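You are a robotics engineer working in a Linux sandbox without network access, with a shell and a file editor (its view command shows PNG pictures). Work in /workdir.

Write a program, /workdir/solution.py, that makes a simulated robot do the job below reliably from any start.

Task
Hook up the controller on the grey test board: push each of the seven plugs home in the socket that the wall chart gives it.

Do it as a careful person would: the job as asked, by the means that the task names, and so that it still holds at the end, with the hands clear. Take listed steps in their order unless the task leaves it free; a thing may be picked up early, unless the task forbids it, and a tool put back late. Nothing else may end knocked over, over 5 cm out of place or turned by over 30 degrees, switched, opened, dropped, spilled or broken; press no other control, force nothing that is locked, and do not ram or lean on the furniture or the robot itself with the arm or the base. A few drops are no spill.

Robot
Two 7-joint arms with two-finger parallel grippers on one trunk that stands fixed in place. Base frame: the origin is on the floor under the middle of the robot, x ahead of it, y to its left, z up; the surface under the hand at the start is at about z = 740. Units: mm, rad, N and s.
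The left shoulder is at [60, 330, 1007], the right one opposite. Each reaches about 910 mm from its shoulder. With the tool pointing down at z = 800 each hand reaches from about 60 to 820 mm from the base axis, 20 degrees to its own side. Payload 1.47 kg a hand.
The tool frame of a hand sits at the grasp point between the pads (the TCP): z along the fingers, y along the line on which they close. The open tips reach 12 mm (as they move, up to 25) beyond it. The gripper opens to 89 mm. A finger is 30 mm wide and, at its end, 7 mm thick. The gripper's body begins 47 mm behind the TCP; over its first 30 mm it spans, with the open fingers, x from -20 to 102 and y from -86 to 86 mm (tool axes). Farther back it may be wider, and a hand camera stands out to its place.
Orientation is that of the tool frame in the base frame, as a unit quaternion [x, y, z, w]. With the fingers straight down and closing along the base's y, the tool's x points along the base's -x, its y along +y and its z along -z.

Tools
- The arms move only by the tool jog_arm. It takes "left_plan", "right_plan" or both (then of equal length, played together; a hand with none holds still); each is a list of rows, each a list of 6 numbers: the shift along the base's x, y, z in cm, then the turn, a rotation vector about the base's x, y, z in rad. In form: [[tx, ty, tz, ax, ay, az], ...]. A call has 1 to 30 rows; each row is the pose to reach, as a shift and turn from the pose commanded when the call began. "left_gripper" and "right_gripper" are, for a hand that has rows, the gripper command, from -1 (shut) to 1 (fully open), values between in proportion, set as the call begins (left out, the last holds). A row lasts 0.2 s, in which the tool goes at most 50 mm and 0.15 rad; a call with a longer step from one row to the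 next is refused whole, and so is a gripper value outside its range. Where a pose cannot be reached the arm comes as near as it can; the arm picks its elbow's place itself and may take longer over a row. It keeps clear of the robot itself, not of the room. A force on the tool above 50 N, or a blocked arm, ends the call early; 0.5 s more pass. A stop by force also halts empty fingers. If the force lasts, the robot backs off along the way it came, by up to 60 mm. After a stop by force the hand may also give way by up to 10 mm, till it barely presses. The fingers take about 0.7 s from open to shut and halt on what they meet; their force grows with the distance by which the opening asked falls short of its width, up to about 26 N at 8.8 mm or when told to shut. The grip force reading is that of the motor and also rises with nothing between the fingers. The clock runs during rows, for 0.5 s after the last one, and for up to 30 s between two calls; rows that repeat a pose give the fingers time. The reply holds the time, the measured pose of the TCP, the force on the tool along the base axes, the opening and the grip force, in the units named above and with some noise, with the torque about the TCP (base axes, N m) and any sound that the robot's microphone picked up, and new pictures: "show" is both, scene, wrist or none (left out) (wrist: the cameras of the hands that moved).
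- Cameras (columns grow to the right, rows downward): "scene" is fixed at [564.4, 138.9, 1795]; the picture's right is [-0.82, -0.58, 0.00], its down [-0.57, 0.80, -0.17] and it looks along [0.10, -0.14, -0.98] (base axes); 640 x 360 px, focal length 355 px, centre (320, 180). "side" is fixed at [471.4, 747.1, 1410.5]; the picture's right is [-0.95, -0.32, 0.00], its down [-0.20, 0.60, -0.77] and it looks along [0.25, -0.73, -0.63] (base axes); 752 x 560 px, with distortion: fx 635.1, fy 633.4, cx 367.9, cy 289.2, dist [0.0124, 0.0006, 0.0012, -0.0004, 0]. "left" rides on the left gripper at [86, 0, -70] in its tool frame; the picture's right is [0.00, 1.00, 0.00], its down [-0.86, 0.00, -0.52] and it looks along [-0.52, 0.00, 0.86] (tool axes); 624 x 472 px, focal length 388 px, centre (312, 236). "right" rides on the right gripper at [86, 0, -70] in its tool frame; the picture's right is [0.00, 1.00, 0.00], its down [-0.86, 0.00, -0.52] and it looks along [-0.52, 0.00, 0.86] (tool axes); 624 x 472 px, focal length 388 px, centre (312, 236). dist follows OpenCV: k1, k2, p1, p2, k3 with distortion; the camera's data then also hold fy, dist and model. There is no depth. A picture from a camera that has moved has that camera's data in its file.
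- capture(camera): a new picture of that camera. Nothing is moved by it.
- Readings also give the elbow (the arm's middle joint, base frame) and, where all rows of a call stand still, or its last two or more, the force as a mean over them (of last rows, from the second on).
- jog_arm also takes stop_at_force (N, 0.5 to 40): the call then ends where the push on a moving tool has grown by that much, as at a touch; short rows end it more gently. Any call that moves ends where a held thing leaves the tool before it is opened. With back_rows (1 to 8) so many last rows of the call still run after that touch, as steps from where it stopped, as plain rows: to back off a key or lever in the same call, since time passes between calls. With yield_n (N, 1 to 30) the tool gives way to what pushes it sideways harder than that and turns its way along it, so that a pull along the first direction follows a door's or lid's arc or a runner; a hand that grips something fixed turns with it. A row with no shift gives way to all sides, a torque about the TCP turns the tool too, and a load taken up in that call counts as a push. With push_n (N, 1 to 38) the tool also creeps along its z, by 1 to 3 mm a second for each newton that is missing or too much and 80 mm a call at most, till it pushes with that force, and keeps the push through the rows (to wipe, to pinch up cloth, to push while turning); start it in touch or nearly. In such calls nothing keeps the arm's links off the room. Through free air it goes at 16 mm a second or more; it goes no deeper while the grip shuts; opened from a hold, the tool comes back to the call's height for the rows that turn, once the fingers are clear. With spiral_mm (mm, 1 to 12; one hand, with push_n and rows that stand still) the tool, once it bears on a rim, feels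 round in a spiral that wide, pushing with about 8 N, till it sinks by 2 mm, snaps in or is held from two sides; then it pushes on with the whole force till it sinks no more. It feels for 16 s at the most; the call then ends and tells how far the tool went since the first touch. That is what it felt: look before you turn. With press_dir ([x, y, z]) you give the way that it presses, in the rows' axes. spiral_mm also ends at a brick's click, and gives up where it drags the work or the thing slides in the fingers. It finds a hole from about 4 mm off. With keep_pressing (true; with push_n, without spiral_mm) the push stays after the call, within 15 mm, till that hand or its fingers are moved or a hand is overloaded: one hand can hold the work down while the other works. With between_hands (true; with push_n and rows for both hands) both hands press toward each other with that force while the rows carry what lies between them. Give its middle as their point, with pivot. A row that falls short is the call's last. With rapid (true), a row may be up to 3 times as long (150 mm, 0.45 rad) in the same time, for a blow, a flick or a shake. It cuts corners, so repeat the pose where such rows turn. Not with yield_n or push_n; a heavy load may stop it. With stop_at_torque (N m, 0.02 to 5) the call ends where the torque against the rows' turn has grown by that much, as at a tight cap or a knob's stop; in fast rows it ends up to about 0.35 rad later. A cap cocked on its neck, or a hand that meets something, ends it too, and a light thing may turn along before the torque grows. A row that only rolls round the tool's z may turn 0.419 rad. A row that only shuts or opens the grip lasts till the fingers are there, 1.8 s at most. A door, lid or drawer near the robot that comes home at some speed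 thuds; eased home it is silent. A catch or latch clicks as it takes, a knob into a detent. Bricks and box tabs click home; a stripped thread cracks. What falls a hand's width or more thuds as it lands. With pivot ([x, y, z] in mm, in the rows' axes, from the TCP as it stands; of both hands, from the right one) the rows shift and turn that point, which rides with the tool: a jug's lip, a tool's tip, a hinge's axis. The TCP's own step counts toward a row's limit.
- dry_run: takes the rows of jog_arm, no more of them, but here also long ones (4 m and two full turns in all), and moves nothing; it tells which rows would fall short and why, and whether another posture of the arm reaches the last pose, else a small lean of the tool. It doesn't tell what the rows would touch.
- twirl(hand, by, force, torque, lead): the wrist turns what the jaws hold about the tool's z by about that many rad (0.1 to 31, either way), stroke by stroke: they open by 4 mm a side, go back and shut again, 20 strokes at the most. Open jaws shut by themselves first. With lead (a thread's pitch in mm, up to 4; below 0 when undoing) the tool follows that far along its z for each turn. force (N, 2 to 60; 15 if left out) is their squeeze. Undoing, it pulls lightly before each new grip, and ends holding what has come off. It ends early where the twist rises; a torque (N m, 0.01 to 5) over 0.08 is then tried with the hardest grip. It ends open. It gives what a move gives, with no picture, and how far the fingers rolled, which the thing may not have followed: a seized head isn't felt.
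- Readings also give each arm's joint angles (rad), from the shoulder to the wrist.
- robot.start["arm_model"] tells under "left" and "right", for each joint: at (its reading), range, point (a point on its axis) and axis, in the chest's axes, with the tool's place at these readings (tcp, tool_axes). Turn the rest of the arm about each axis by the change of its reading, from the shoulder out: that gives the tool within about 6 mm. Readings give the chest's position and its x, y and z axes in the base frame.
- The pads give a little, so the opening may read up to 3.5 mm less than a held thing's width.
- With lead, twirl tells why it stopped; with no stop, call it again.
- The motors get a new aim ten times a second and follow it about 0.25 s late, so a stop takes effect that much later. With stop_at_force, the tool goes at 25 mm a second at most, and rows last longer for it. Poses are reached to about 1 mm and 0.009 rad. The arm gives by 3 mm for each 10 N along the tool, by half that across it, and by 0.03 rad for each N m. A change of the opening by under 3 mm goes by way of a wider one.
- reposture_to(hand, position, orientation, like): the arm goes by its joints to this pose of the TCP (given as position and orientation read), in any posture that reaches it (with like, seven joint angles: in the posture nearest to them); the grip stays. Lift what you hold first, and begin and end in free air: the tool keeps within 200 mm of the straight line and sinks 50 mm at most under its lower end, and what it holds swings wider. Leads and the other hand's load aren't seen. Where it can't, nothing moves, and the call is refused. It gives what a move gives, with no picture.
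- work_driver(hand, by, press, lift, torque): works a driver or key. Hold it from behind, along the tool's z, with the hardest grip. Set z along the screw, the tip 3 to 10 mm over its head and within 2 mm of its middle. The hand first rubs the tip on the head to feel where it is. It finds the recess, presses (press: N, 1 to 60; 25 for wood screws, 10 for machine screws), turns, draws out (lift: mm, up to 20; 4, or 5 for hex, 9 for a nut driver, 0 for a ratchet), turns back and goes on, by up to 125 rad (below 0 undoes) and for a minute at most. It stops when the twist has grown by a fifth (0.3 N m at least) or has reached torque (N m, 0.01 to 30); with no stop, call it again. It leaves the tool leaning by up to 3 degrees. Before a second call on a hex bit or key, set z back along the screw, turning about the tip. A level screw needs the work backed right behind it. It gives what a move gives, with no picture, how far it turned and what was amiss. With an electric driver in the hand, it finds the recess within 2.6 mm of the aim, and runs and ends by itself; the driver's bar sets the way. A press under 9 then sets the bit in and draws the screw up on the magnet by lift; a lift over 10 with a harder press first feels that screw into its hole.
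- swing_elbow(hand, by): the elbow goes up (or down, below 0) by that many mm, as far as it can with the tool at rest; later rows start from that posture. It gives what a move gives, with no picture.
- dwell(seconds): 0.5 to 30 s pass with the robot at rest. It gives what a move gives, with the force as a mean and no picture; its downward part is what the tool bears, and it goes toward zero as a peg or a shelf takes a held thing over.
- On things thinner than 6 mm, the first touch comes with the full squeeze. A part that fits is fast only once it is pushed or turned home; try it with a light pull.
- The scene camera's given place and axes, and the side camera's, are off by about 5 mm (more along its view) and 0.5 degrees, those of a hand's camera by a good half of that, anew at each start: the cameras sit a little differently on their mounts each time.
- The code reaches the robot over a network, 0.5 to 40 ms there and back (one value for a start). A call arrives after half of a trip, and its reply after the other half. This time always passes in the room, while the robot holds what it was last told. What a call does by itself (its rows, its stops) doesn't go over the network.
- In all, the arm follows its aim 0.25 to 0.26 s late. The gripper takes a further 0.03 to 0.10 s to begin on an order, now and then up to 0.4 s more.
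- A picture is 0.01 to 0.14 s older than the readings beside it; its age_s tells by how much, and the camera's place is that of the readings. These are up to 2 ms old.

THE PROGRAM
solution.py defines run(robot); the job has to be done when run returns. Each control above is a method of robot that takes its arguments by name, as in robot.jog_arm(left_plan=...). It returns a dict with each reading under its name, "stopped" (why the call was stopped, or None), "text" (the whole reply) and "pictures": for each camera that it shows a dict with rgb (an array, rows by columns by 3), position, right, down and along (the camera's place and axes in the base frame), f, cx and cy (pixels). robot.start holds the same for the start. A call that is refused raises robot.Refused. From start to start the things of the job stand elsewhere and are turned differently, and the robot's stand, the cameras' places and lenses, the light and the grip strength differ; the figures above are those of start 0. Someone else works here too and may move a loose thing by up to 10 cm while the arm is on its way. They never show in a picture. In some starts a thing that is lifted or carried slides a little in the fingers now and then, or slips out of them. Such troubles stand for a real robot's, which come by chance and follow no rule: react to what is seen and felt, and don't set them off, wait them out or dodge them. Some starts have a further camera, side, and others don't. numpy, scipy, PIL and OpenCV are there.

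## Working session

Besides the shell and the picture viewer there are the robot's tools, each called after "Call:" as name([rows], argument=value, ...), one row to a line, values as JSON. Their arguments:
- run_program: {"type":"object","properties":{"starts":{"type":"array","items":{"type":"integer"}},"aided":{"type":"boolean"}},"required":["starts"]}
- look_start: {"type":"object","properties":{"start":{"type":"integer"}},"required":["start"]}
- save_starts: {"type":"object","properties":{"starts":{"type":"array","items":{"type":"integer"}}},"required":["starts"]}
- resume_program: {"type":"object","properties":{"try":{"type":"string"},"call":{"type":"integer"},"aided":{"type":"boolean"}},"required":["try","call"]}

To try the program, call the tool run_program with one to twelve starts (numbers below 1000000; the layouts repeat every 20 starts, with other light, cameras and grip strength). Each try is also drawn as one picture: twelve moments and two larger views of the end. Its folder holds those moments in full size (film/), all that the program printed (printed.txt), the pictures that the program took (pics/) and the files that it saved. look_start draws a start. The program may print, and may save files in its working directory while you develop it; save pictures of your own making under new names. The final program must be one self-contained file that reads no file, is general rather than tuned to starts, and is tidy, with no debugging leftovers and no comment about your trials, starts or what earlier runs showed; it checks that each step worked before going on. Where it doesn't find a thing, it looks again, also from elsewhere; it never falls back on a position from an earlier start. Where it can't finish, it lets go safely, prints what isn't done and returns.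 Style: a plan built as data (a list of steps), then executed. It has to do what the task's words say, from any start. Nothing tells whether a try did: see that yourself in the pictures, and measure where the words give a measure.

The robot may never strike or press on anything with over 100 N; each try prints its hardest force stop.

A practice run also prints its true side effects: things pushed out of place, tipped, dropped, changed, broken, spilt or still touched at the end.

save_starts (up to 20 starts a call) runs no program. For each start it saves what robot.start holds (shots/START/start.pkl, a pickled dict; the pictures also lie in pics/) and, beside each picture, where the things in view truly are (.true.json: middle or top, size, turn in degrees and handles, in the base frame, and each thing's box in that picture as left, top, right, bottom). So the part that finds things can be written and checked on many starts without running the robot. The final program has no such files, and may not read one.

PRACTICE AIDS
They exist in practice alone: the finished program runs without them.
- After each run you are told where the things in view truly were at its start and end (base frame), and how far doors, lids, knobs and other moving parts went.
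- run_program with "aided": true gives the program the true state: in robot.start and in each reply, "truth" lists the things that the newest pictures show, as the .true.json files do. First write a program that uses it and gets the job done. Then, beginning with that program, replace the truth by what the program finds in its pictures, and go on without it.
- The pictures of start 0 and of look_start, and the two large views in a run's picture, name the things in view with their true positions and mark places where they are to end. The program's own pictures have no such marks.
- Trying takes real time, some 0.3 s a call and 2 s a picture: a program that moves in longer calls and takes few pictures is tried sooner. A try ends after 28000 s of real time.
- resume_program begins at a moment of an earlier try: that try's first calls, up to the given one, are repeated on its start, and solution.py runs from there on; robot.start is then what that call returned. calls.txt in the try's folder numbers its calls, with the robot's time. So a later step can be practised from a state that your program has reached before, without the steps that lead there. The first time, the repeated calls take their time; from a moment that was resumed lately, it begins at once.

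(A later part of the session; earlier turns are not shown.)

```bash
cd /workdir && grep -c "inject" runs/027_*/devlog.txt; grep -E "heard|STOP|Traceback|seat .*(-1[1-9]|None)" runs/02[5-7]_*/devlog.txt | cut -c1-150; grep -h -A2 "t=.*press_home" runs/027_*/devlog.txt | grep push | awk '{print $3, ($0~/snap/)}' | sort | uniq -c; cat src/*.py > solution.py && python -m py_compile solution.py && cp solution.py final_v2.py && awk 'length>120' solution.py; grep -n -i "truth\|open(\|inject\|devlog" solution.py; sed -n '/def insert/,/# -- the whole/p' solution.py; ls -d runs/*start4[0-9][0-9] 2>/dev/null
```

```text
runs/027_start302/devlog.txt:3
runs/027_start304/devlog.txt:5
runs/027_start318/devlog.txt:5
runs/027_start324/devlog.txt:5
runs/027_start331/devlog.txt:5
runs/027_start335/devlog.txt:3
runs/025_start302/devlog.txt:    seat red -11.8
runs/025_start302/devlog.txt:    seat green -11.0
runs/025_start304/devlog.txt:    seat green -11.0
runs/025_start304/devlog.txt:    seat red -11.2
runs/025_start304/devlog.txt:    seat black -11.5
runs/026_start318/devlog.txt:    seat yellow -12.0
runs/026_start318/devlog.txt:    seat yellow -11.8
      3 True 0
     21 True 1
    def insert(self, hand, name, hold, resting_place):
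        """Takes the plug from the standoff home; if it will not go, lays it down at the resting place."""
        self.offered.add(name)
        self.snapped.discard(name)
        standoff = hand.aim
        ready = standoff.shifted(16 * hand.rail.axes[:, 0] + self.sight(hand, name, hold))
        for height in PUSH_HEIGHTS:
            hand.move(ready.shifted([0, 0, height]), step=5)
            if self.push_home(hand, name, hold, FIRM_PUSH):
                return
        hand.move(standoff, step=8)
        self.put_down(hand, name, hold, resting_place, CARRY_LIFT / 2)
        raise StepFailed(f"the {name} plug would not go into socket {self.sockets[name]}")

    def sight(self, hand, name, hold):
        """The shift that puts the held plug's nose in line with its socket, from a picture of both."""
        view, tool = hand.look(), hand.tool
        view.clear[:] = 1
        nose, nose_share = fit_edges([view], lambda *_: held_outline(name), tool.times(hold.in_hand).shifted,
                                     [0, 0, 0], [2, 1, 0.05], (9, 5, 2.5, 2))
        socket, socket_share = fit_edges([view], lambda *_: socket_edges(self.sockets[name]), hand.rail.shifted,
                                         [0, 0, 0], [0.05, 1, 1], (5, 3, 2))
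        return socket * [0, 1, 0] * (socket_share > 0.35) - nose * (nose_share > 0.45)

    def push_home(self, hand, name, hold, force):
        """Pushes the held plug straight in and tries it with a light pull; False if it comes out again.
        One that stays in without a snap is wedged, and one whose socket stopped the fingers has slid
        back in them: these are left to be pressed home with a fresh grip."""
        ahead, gap = hand.rail.axes[:, 0], hand.gap
        hand.touches(hand.aim.shifted(32 * ahead), 1.2, force)
        pushed = hand.tool
        if "snap" in hand.reply["text"]:
            self.snapped.add(name)
        nose = hand.rail.local(pushed.times(hold.in_hand).pos)[0] + PLUG_TIP
        hand.touches(Frame(pushed.pos - 9 * ahead, hand.aim.rot), 0.6, 4 if name in self.snapped or nose > 5 else 12)
        if hand.gap < gap - 2:
            raise StepFailed(f"the {name} plug left the fingers at the socket")
        if (pushed.pos - hand.tool.pos) @ ahead > 4:
            self.snapped.discard(name)
            return False
        self.let_go(hand)
        if name not in self.snapped or hand.rail.local(pushed.pos)[0] > -FINGER_WIDTH / 2 - 1.2:
            raise StepFailed(f"the {name} plug is in its socket but not home yet")
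        self.fast.add(name)
        return True

    def press_home(self, name, number):
        """For a plug that sits in its socket but is not home: levels it and pushes, harder each time."""
        hand, plug = self.best_hand(self.planner.mouths[name]), self.seated[name]
        self.rise(hand)
        plug = hand.rail.times(Frame([self.flat(plug)[0], socket_y(number), 0], 0.0))
        hold = self.grasp(hand, name, plug, Grip(GRIPS[2], GRIPS[2], 0.0))
        hand.jog([hand.aim.shifted([0, 0, 1.2])])
        force = LIGHT_PUSH if name in self.snapped else min(LIGHT_PUSH + 3 * self.failed[name], HARDEST_PUSH)
        if not self.push_home(hand, name, hold, force):
            standoff = hand.rail.times(Frame([STANDOFF, socket_y(number), 0], 0.0))
            hand.move(standoff.times(hold.in_hand.inverse()), step=5)
            self.insert(hand, name, hold, self.lying(hand, name, [-100, socket_y(number), 0]))

    def inspect(self):
        """Looks down on the row from steeply above, where it shows if a plug stands proud."""
        unchecked = self.home()
        for y in (0, 90, -90):
            if unchecked:
                hand = self.best_hand([-30, y, 0])
                top = TopView(self.look_from(hand, (-30, y, OVERVIEW[2])), hand.rail,
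                              np.arange(-110, 10, 0.5), np.arange(-190, 190, 0.5))
                for name in [name for name in unchecked if top.shows_socket(self.sockets[name])]:
                    unchecked.remove(name)
                    plug = top.find_seated(name, self.sockets[name])
                    if not plug or hand.rail.local(plug.pos)[0] < -PLUG_SHOULDER - MOST_PROUD:
                        self.fast.remove(name)
                        self.failed[name] += 2

    # -- the whole
```

Call:
run_program(starts=[410,411,412,413,414,415,416,417,418,419])

```text
start 410: the program ran to its end; ended at 454 s after 296 calls; force stops 0; side effects: none; picture: runs/028_start410/film.png
truly, at the start (base frame, mm): red lead middle [626.0, 169.0, 749.0]; red lead plug middle [604.0, 124.0, 751.0], turned -91.0 degrees; yellow lead middle [549.0, 158.0, 751.0]; yellow lead plug middle [596.0, 76.0, 751.0], turned -98.0 degrees; green lead middle [512.0, 135.0, 750.0]; green lead plug middle [597.0, 31.0, 750.0], turned -96.0 degrees; purple lead middle [517.0, -145.0, 750.0]; purple lead plug middle [615.0, -26.0, 750.0], turned -82.0 degrees; blue lead middle [553.0, -171.0, 747.0]; blue lead plug middle [613.0, -60.0, 750.0], turned -88.0 degrees; orange lead middle [586.0, -209.0, 752.0]; orange lead plug middle [630.0, -148.0, 750.0], turned -98.0 degrees; black lead middle [649.0, -206.0, 752.0]; black lead plug middle [599.0, -195.0, 752.0], turned -89.0 degrees; lithium cell middle [533.0, -427.0, 775.0], turned -90.0 degrees; yellow nut driver middle [558.0, 413.0, 809.0], turned -90.0 degrees
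truly, at the end (base frame, mm): red lead middle [652.0, 144.0, 754.0]; red lead plug middle [689.0, 82.0, 765.0], turned -89.0 degrees; yellow lead middle [598.0, 118.0, 756.0]; yellow lead plug middle [689.0, 36.0, 765.0], turned -90.0 degrees; green lead middle [553.0, 163.0, 755.0]; green lead plug middle [689.0, 128.0, 765.0], turned -90.0 degrees; purple lead middle [555.0, -149.0, 754.0]; purple lead plug middle [689.0, -56.0, 765.0], turned -90.0 degrees; blue lead middle [578.0, -202.0, 751.0]; blue lead plug middle [689.0, -148.0, 765.0], turned -90.0 degrees; orange lead middle [636.0, -134.0, 758.0]; orange lead plug middle [689.0, -10.0, 765.0], turned -90.0 degrees; black lead middle [676.0, -169.0, 756.0]; black lead plug middle [689.0, -102.0, 765.0], turned -90.0 degrees; yellow nut driver middle [558.0, 413.0, 809.0], turned -90.0 degrees; lithium cell middle [533.0, -427.0, 775.0], turned -90.0 degrees
All seven plugs are home.

start 411: the program ran to its end; ended at 477 s after 297 calls; force stops 0; side effects: none; picture: runs/028_start411/film.png
truly, at the start (base frame, mm): red lead middle [623.0, 219.0, 749.0]; red lead plug middle [588.0, 186.0, 751.0], turned -78.0 degrees; yellow lead middle [549.0, 209.0, 751.0]; yellow lead plug middle [596.0, 133.0, 751.0], turned -93.0 degrees; green lead middle [515.0, 186.0, 750.0]; green lead plug middle [605.0, 85.0, 750.0], turned -97.0 degrees; purple lead middle [507.0, -95.0, 750.0]; purple lead plug middle [593.0, 32.0, 750.0], turned -81.0 degrees; blue lead middle [542.0, -134.0, 747.0]; blue lead plug middle [595.0, -31.0, 750.0], turned -90.0 degrees; orange lead middle [572.0, -165.0, 752.0]; orange lead plug middle [583.0, -96.0, 750.0], turned -96.0 degrees; black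 lead middle [664.0, -169.0, 751.0]; black lead plug middle [659.0, -150.0, 750.0], turned -83.0 degrees; lithium cell middle [533.0, -377.0, 775.0], turned -90.0 degrees; lithium cell middle [599.0, -377.0, 775.0], turned -90.0 degrees
truly, at the end (base frame, mm): red lead middle [653.0, 198.0, 754.0]; red lead plug middle [689.0, 132.0, 765.0], turned -90.0 degrees; yellow lead middle [598.0, 168.0, 753.0]; yellow lead plug middle [688.0, 86.0, 764.0], turned -90.0 degrees; green lead middle [553.0, 212.0, 755.0]; green lead plug middle [689.0, 178.0, 765.0], turned -90.0 degrees; purple lead middle [555.0, -98.0, 755.0]; purple lead plug middle [689.0, -6.0, 765.0], turned -90.0 degrees; blue lead middle [578.0, -150.0, 751.0]; blue lead plug middle [689.0, -98.0, 765.0], turned -90.0 degrees; orange lead middle [637.0, -84.0, 761.0]; orange lead plug middle [689.0, 40.0, 765.0], turned -90.0 degrees; black lead middle [675.0, -106.0, 753.0]; black lead plug middle [689.0, -52.0, 765.0], turned -90.0 degrees; yellow nut driver middle [558.0, 463.0, 809.0], turned -90.0 degrees; lithium cell middle [533.0, -377.0, 775.0], turned -90.0 degrees
All seven plugs are home.

start 412: the program ran to its end; ended at 388 s after 248 calls; force stops 0; side effects: none; picture: runs/028_start412/film.png
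truly, at the start (base frame, mm): red lead middle [631.0, 274.0, 749.0]; red lead plug middle [627.0, 237.0, 751.0], turned -81.0 degrees; yellow lead middle [538.0, 278.0, 751.0]; yellow lead plug middle [566.0, 205.0, 751.0], turned -96.0 degrees; green lead middle [485.0, 249.0, 749.0]; green lead plug middle [556.0, 157.0, 750.0], turned -93.0 degrees; purple lead middle [500.0, -45.0, 750.0]; purple lead plug middle [575.0, 83.0, 750.0], turned -83.0 degrees; blue lead middle [531.0, -80.0, 747.0]; blue lead plug middle [561.0, 24.0, 750.0], turned -91.0 degrees; orange lead middle [573.0, -107.0, 752.0]; orange lead plug middle [585.0, -25.0, 750.0], turned -89.0 degrees; black lead middle [653.0, -99.0, 751.0]; black lead plug middle [620.0, -61.0, 750.0], turned -84.0 degrees; yellow nut driver middle [558.0, 513.0, 809.0], turned -90.0 degrees; long nut middle [423.0, 558.0, 747.0], turned -90.0 degrees
truly, at the end (base frame, mm): red lead middle [652.0, 243.0, 754.0]; red lead plug middle [689.0, 182.0, 765.0], turned -90.0 degrees; yellow lead middle [598.0, 218.0, 755.0]; yellow lead plug middle [689.0, 136.0, 765.0], turned -90.0 degrees; green lead middle [554.0, 261.0, 755.0]; green lead plug middle [689.0, 228.0, 765.0], turned -90.0 degrees; purple lead middle [555.0, -48.0, 756.0]; purple lead plug middle [689.0, 44.0, 765.0], turned -90.0 degrees; blue lead middle [578.0, -97.0, 751.0]; blue lead plug middle [689.0, -48.0, 765.0], turned -90.0 degrees; orange lead middle [636.0, -35.0, 762.0]; orange lead plug middle [689.0, 90.0, 765.0], turned -90.0 degrees; black lead middle [674.0, -64.0, 754.0]; black lead plug middle [689.0, -2.0, 765.0], turned -90.0 degrees; lithium cell middle [533.0, -327.0, 775.0], turned -90.0 degrees; lithium cell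 middle [533.0, -391.0, 775.0], turned -90.0 degrees
All seven plugs are home.

start 413: the program ran to its end; ended at 430 s after 272 calls; force stops 0; side effects: none; picture: runs/028_start413/film.png
truly, at the start (base frame, mm): red lead middle [635.0, 236.0, 749.0]; red lead plug middle [640.0, 206.0, 751.0], turned -85.0 degrees; yellow lead middle [565.0, 215.0, 751.0]; yellow lead plug middle [639.0, 152.0, 751.0], turned -95.0 degrees; green lead middle [504.0, 198.0, 750.0]; green lead plug middle [595.0, 103.0, 750.0], turned -105.0 degrees; purple lead middle [510.0, -97.0, 750.0]; purple lead plug middle [602.0, 22.0, 750.0], turned -83.0 degrees; blue lead middle [535.0, -126.0, 747.0]; blue lead plug middle [564.0, -13.0, 750.0], turned -90.0 degrees; orange lead middle [573.0, -156.0, 752.0]; orange lead plug middle [580.0, -71.0, 750.0], turned -87.0 degrees; black lead middle [648.0, -159.0, 751.0]; black lead plug middle [602.0, -132.0, 750.0], turned -82.0 degrees; lithium cell middle [533.0, -377.0, 775.0], turned -90.0 degrees; lithium cell middle [599.0, -377.0, 775.0], turned -90.0 degrees
truly, at the end (base frame, mm): red lead middle [652.0, 191.0, 753.0]; red lead plug middle [689.0, 132.0, 765.0], turned -90.0 degrees; yellow lead middle [598.0, 169.0, 754.0]; yellow lead plug middle [689.0, 86.0, 764.0], turned -90.0 degrees; green lead middle [554.0, 211.0, 755.0]; green lead plug middle [689.0, 178.0, 765.0], turned -90.0 degrees; purple lead middle [555.0, -98.0, 754.0]; purple lead plug middle [689.0, -6.0, 765.0], turned -90.0 degrees; blue lead middle [578.0, -150.0, 751.0]; blue lead plug middle [689.0, -98.0, 765.0], turned -90.0 degrees; orange lead middle [635.0, -85.0, 759.0]; orange lead plug middle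 [689.0, 40.0, 765.0], turned -90.0 degrees; black lead middle [675.0, -120.0, 756.0]; black lead plug middle [689.0, -52.0, 765.0], turned -90.0 degrees; yellow nut driver middle [558.0, 463.0, 809.0], turned -90.0 degrees; lithium cell middle [533.0, -377.0, 775.0], turned -90.0 degrees
All seven plugs are home.

start 414: the program ran to its end; ended at 471 s after 294 calls; force stops 0; side effects: none; picture: runs/028_start414/film.png
truly, at the start (base frame, mm): red lead middle [620.0, 218.0, 749.0]; red lead plug middle [568.0, 178.0, 751.0], turned -87.0 degrees; yellow lead middle [558.0, 213.0, 751.0]; yellow lead plug middle [624.0, 149.0, 751.0], turned -94.0 degrees; green lead middle [491.0, 185.0, 750.0]; green lead plug middle [548.0, 70.0, 750.0], turned -99.0 degrees; purple lead middle [509.0, -90.0, 750.0]; purple lead plug middle [588.0, 38.0, 750.0], turned -89.0 degrees; blue lead middle [541.0, -122.0, 747.0]; blue lead plug middle [584.0, -17.0, 750.0], turned -92.0 degrees; orange lead middle [579.0, -142.0, 752.0]; orange lead plug middle [596.0, -50.0, 750.0], turned -91.0 degrees; black lead middle [647.0, -148.0, 752.0]; black lead plug middle [598.0, -117.0, 750.0], turned -90.0 degrees; yellow nut driver middle [558.0, 463.0, 809.0], turned -90.0 degrees; lithium cell middle [533.0, -377.0, 775.0], turned -90.0 degrees
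truly, at the end (base frame, mm): red lead middle [654.0, 207.0, 753.0]; red lead plug middle [689.0, 132.0, 765.0], turned -90.0 degrees; yellow lead middle [598.0, 166.0, 755.0]; yellow lead plug middle [689.0, 86.0, 765.0], turned -90.0 degrees; green lead middle [553.0, 213.0, 754.0]; green lead plug middle [689.0, 178.0, 765.0], turned -90.0 degrees; purple lead middle [555.0, -99.0, 754.0]; purple lead plug middle [689.0, -6.0, 765.0], turned -90.0 degrees; blue lead middle [578.0, -147.0, 751.0]; blue lead plug middle [689.0, -98.0, 765.0], turned -90.0 degrees; orange lead middle [634.0, -86.0, 760.0]; orange lead plug middle [689.0, 40.0, 765.0], turned -90.0 degrees; black lead middle [675.0, -122.0, 755.0]; black lead plug middle [689.0, -52.0, 765.0], turned -90.0 degrees; yellow nut driver middle [558.0, 463.0, 809.0], turned -90.0 degrees; lithium cell middle [533.0, -377.0, 775.0], turned -90.0 degrees
plug_in: the black plug would not go into socket 6
All seven plugs are home.

start 415: the program ran to its end; ended at 391 s after 248 calls; force stops 0; side effects: none; picture: runs/028_start415/film.png
truly, at the start (base frame, mm): red lead middle [622.0, 273.0, 749.0]; red lead plug middle [582.0, 237.0, 751.0], turned -88.0 degrees; yellow lead middle [561.0, 247.0, 751.0]; yellow lead plug middle [623.0, 170.0, 751.0], turned -87.0 degrees; green lead middle [482.0, 247.0, 749.0]; green lead plug middle [545.0, 153.0, 750.0], turned -90.0 degrees; purple lead middle [518.0, -46.0, 750.0]; purple lead plug middle [621.0, 66.0, 750.0], turned -85.0 degrees; blue lead middle [533.0, -83.0, 747.0]; blue lead plug middle [563.0, 31.0, 750.0], turned -86.0 degrees; orange lead middle [571.0, -101.0, 752.0]; orange lead plug middle [573.0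, -24.0, 750.0], turned -101.0 degrees; black lead middle [645.0, -104.0, 752.0]; black lead plug middle [587.0, -74.0, 750.0], turned -86.0 degrees; lithium cell middle [533.0, -327.0, 775.0], turned -90.0 degrees; yellow nut driver middle [558.0, 513.0, 809.0], turned -90.0 degrees
truly, at the end (base frame, mm): red lead middle [653.0, 249.0, 754.0]; red lead plug middle [689.0, 182.0, 765.0], turned -89.0 degrees; yellow lead middle [598.0, 219.0, 755.0]; yellow lead plug middle [689.0, 136.0, 765.0], turned -90.0 degrees; green lead middle [553.0, 262.0, 755.0]; green lead plug middle [689.0, 228.0, 765.0], turned -90.0 degrees; purple lead middle [555.0, -47.0, 755.0]; purple lead plug middle [689.0, 44.0, 765.0], turned -90.0 degrees; blue lead middle [578.0, -102.0, 751.0]; blue lead plug middle [689.0, -48.0, 765.0], turned -90.0 degrees; orange lead middle [634.0, -36.0, 760.0]; orange lead plug middle [689.0, 90.0, 765.0], turned -90.0 degrees; black lead middle [675.0, -78.0, 755.0]; black lead plug middle [689.0, -2.0, 765.0], turned -90.0 degrees; lithium cell middle [533.0, -327.0, 775.0], turned -90.0 degrees; lithium cell middle [533.0, -391.0, 775.0], turned -90.0 degrees
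All seven plugs are home.

start 416: the program ran to its end; ended at 436 s after 280 calls; force stops 0; side effects: none; picture: runs/028_start416/film.png
truly, at the start (base frame, mm): red lead middle [622.0, 269.0, 749.0]; red lead plug middle [584.0, 229.0, 751.0], turned -87.0 degrees; yellow lead middle [551.0, 260.0, 751.0]; yellow lead plug middle [602.0, 183.0, 751.0], turned -96.0 degrees; green lead middle [515.0, 237.0, 750.0]; green lead plug middle [608.0, 139.0, 750.0], turned -97.0 degrees; purple lead middle [525.0, -41.0, 750.0]; purple lead plug middle [626.0, 77.0, 750.0], turned -90.0 degrees; blue lead middle [533.0, -82.0, 748.0]; blue lead plug middle [565.0, 27.0, 750.0], turned -81.0 degrees; orange lead middle [589.0, -86.0, 752.0]; orange lead plug middle [623.0, 3.0, 750.0], turned -96.0 degrees; black lead middle [647.0, -106.0, 752.0]; black lead plug middle [600.0, -86.0, 750.0], turned -87.0 degrees; lithium cell middle [533.0, -327.0, 775.0], turned -90.0 degrees; lithium cell middle [599.0, -327.0, 775.0], turned -90.0 degrees
truly, at the end (base frame, mm): red lead middle [653.0, 249.0, 754.0]; red lead plug middle [689.0, 182.0, 765.0], turned -90.0 degrees; yellow lead middle [598.0, 218.0, 755.0]; yellow lead plug middle [689.0, 136.0, 765.0], turned -90.0 degrees; green lead middle [553.0, 262.0, 755.0]; green lead plug middle [689.0, 228.0, 765.0], turned -90.0 degrees; purple lead middle [555.0, -49.0, 753.0]; purple lead plug middle [689.0, 44.0, 765.0], turned -90.0 degrees; blue lead middle [579.0, -95.0, 751.0]; blue lead plug middle [689.0, -48.0, 765.0], turned -90.0 degrees; orange lead middle [636.0, -36.0, 758.0]; orange lead plug middle [689.0, 90.0, 765.0], turned -90.0 degrees; black lead middle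 [675.0, -70.0, 757.0]; black lead plug middle [689.0, -2.0, 765.0], turned -90.0 degrees; lithium cell middle [533.0, -327.0, 775.0], turned -90.0 degrees; lithium cell middle [533.0, -391.0, 775.0], turned -90.0 degrees
All seven plugs are home.

start 417: the program ran to its end; ended at 419 s after 272 calls; force stops 0; side effects: none; picture: runs/028_start417/film.png
truly, at the start (base frame, mm): red lead middle [636.0, 272.0, 749.0]; red lead plug middle [643.0, 233.0, 751.0], turned -78.0 degrees; yellow lead middle [540.0, 273.0, 751.0]; yellow lead plug middle [571.0, 198.0, 751.0], turned -96.0 degrees; green lead middle [503.0, 246.0, 750.0]; green lead plug middle [592.0, 161.0, 750.0], turned -91.0 degrees; purple lead middle [499.0, -37.0, 750.0]; purple lead plug middle [553.0, 102.0, 750.0], turned -87.0 degrees; blue lead middle [554.0, -56.0, 747.0]; blue lead plug middle [599.0, 69.0, 750.0], turned -90.0 degrees; orange lead middle [594.0, -97.0, 752.0]; orange lead plug middle [643.0, -17.0, 750.0], turned -94.0 degrees; black lead middle [663.0, -116.0, 751.0]; black lead plug middle [657.0, -94.0, 750.0], turned -85.0 degrees; lithium cell middle [533.0, -327.0, 775.0], turned -90.0 degrees; yellow nut driver middle [558.0, 513.0, 809.0], turned -90.0 degrees
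truly, at the end (base frame, mm): red lead middle [652.0, 245.0, 753.0]; red lead plug middle [689.0, 182.0, 765.0], turned -90.0 degrees; yellow lead middle [598.0, 218.0, 756.0]; yellow lead plug middle [689.0, 136.0, 765.0], turned -90.0 degrees; green lead middle [554.0, 261.0, 755.0]; green lead plug middle [689.0, 228.0, 765.0], turned -90.0 degrees; purple lead middle [554.0, -50.0, 753.0]; purple lead plug middle [689.0, 44.0, 765.0], turned -90.0 degrees; blue lead middle [578.0, -101.0, 751.0]; blue lead plug middle [689.0, -48.0, 765.0], turned -90.0 degrees; orange lead middle [637.0, -36.0, 756.0]; orange lead plug middle [689.0, 90.0, 765.0], turned -90.0 degrees; black lead middle [675.0, -57.0, 756.0]; black lead plug middle [689.0, -1.0, 765.0], turned -90.0 degrees; lithium cell middle [533.0, -327.0, 775.0], turned -90.0 degrees; lithium cell middle [533.0, -391.0, 775.0], turned -90.0 degrees
All seven plugs are home.

start 418: the program ran to its end; ended at 430 s after 272 calls; force stops 0; side effects: none; picture: runs/028_start418/film.png
truly, at the start (base frame, mm): red lead middle [629.0, 223.0, 749.0]; red lead plug middle [621.0, 188.0, 751.0], turned -79.0 degrees; yellow lead middle [547.0, 208.0, 751.0]; yellow lead plug middle [590.0, 132.0, 751.0], turned -89.0 degrees; green lead middle [500.0, 186.0, 750.0]; green lead plug middle [571.0, 74.0, 750.0], turned -100.0 degrees; purple lead middle [525.0, -91.0, 750.0]; purple lead plug middle [624.0, 36.0, 750.0], turned -80.0 degrees; blue lead middle [548.0, -123.0, 747.0]; blue lead plug middle [605.0, -16.0, 750.0], turned -83.0 degrees; orange lead middle [574.0, -146.0, 752.0]; orange lead plug middle [574.0, -52.0, 750.0], turned -100.0 degrees; black lead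 middle [660.0, -162.0, 751.0]; black lead plug middle [645.0, -141.0, 750.0], turned -90.0 degrees; yellow nut driver middle [558.0, 463.0, 809.0], turned -90.0 degrees; lithium cell middle [533.0, -377.0, 775.0], turned -90.0 degrees
truly, at the end (base frame, mm): red lead middle [652.0, 193.0, 753.0]; red lead plug middle [689.0, 132.0, 765.0], turned -90.0 degrees; yellow lead middle [598.0, 168.0, 755.0]; yellow lead plug middle [689.0, 86.0, 765.0], turned -90.0 degrees; green lead middle [553.0, 213.0, 755.0]; green lead plug middle [689.0, 178.0, 765.0], turned -90.0 degrees; purple lead middle [555.0, -98.0, 753.0]; purple lead plug middle [689.0, -6.0, 765.0], turned -90.0 degrees; blue lead middle [579.0, -144.0, 751.0]; blue lead plug middle [689.0, -98.0, 765.0], turned -90.0 degrees; orange lead middle [638.0, -90.0, 755.0]; orange lead plug middle [689.0, 40.0, 765.0], turned -90.0 degrees; black lead middle [675.0, -108.0, 756.0]; black lead plug middle [689.0, -52.0, 765.0], turned -90.0 degrees; yellow nut driver middle [558.0, 463.0, 809.0], turned -90.0 degrees; lithium cell middle [533.0, -377.0, 775.0], turned -90.0 degrees
All seven plugs are home.

start 419: the program ran to its end; ended at 448 s after 283 calls; force stops 0; side effects: none; picture: runs/028_start419/film.png
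truly, at the start (base frame, mm): red lead middle [626.0, 190.0, 749.0]; red lead plug middle [608.0, 173.0, 751.0], turned -87.0 degrees; yellow lead middle [550.0, 169.0, 751.0]; yellow lead plug middle [600.0, 96.0, 751.0], turned -91.0 degrees; green lead middle [492.0, 138.0, 750.0]; green lead plug middle [554.0, 22.0, 750.0], turned -103.0 degrees; purple lead middle [513.0, -146.0, 750.0]; purple lead plug middle [606.0, -23.0, 750.0], turned -82.0 degrees; blue lead middle [545.0, -179.0, 747.0]; blue lead plug middle [602.0, -75.0, 750.0], turned -82.0 degrees; orange lead middle [593.0, -188.0, 752.0]; orange lead plug middle [639.0, -109.0, 750.0], turned -97.0 degrees; black lead middle [656.0, -195.0, 751.0]; black lead plug middle [632.0, -157.0, 750.0], turned -88.0 degrees; yellow nut driver middle [558.0, 413.0, 809.0], turned -90.0 degrees; lithium cell middle [533.0, -427.0, 775.0], turned -90.0 degrees
truly, at the end (base frame, mm): red lead middle [653.0, 138.0, 755.0]; red lead plug middle [689.0, 82.0, 765.0], turned -89.0 degrees; yellow lead middle [598.0, 120.0, 756.0]; yellow lead plug middle [689.0, 36.0, 765.0], turned -90.0 degrees; green lead middle [553.0, 163.0, 755.0]; green lead plug middle [689.0, 128.0, 765.0], turned -90.0 degrees; purple lead middle [556.0, -148.0, 754.0]; purple lead plug middle [689.0, -56.0, 765.0], turned -90.0 degrees; blue lead middle [579.0, -195.0, 751.0]; blue lead plug middle [689.0, -148.0, 765.0], turned -90.0 degrees; orange lead middle [633.0, -135.0, 761.0]; orange lead plug middle [689.0, -10.0, 765.0], turned -90.0 degrees; black lead middle [675.0, -160.0, 754.0]; black lead plug middle [689.0, -102.0, 765.0], turned -90.0 degrees; yellow nut driver middle [558.0, 413.0, 809.0], turned -90.0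 degrees; lithium cell middle [533.0, -427.0, 775.0], turned -90.0 degrees
All seven plugs are home.
```

```bash
cd /workdir && cmp solution.py final_v2.py && echo same && wc -l solution.py && ls runs | tail -15
```

```text
same
1193 solution.py
027_start304
027_start318
027_start324
027_start331
027_start335
028_start410
028_start411
028_start412
028_start413
028_start414
028_start415
028_start416
028_start417
028_start418
028_start419
```

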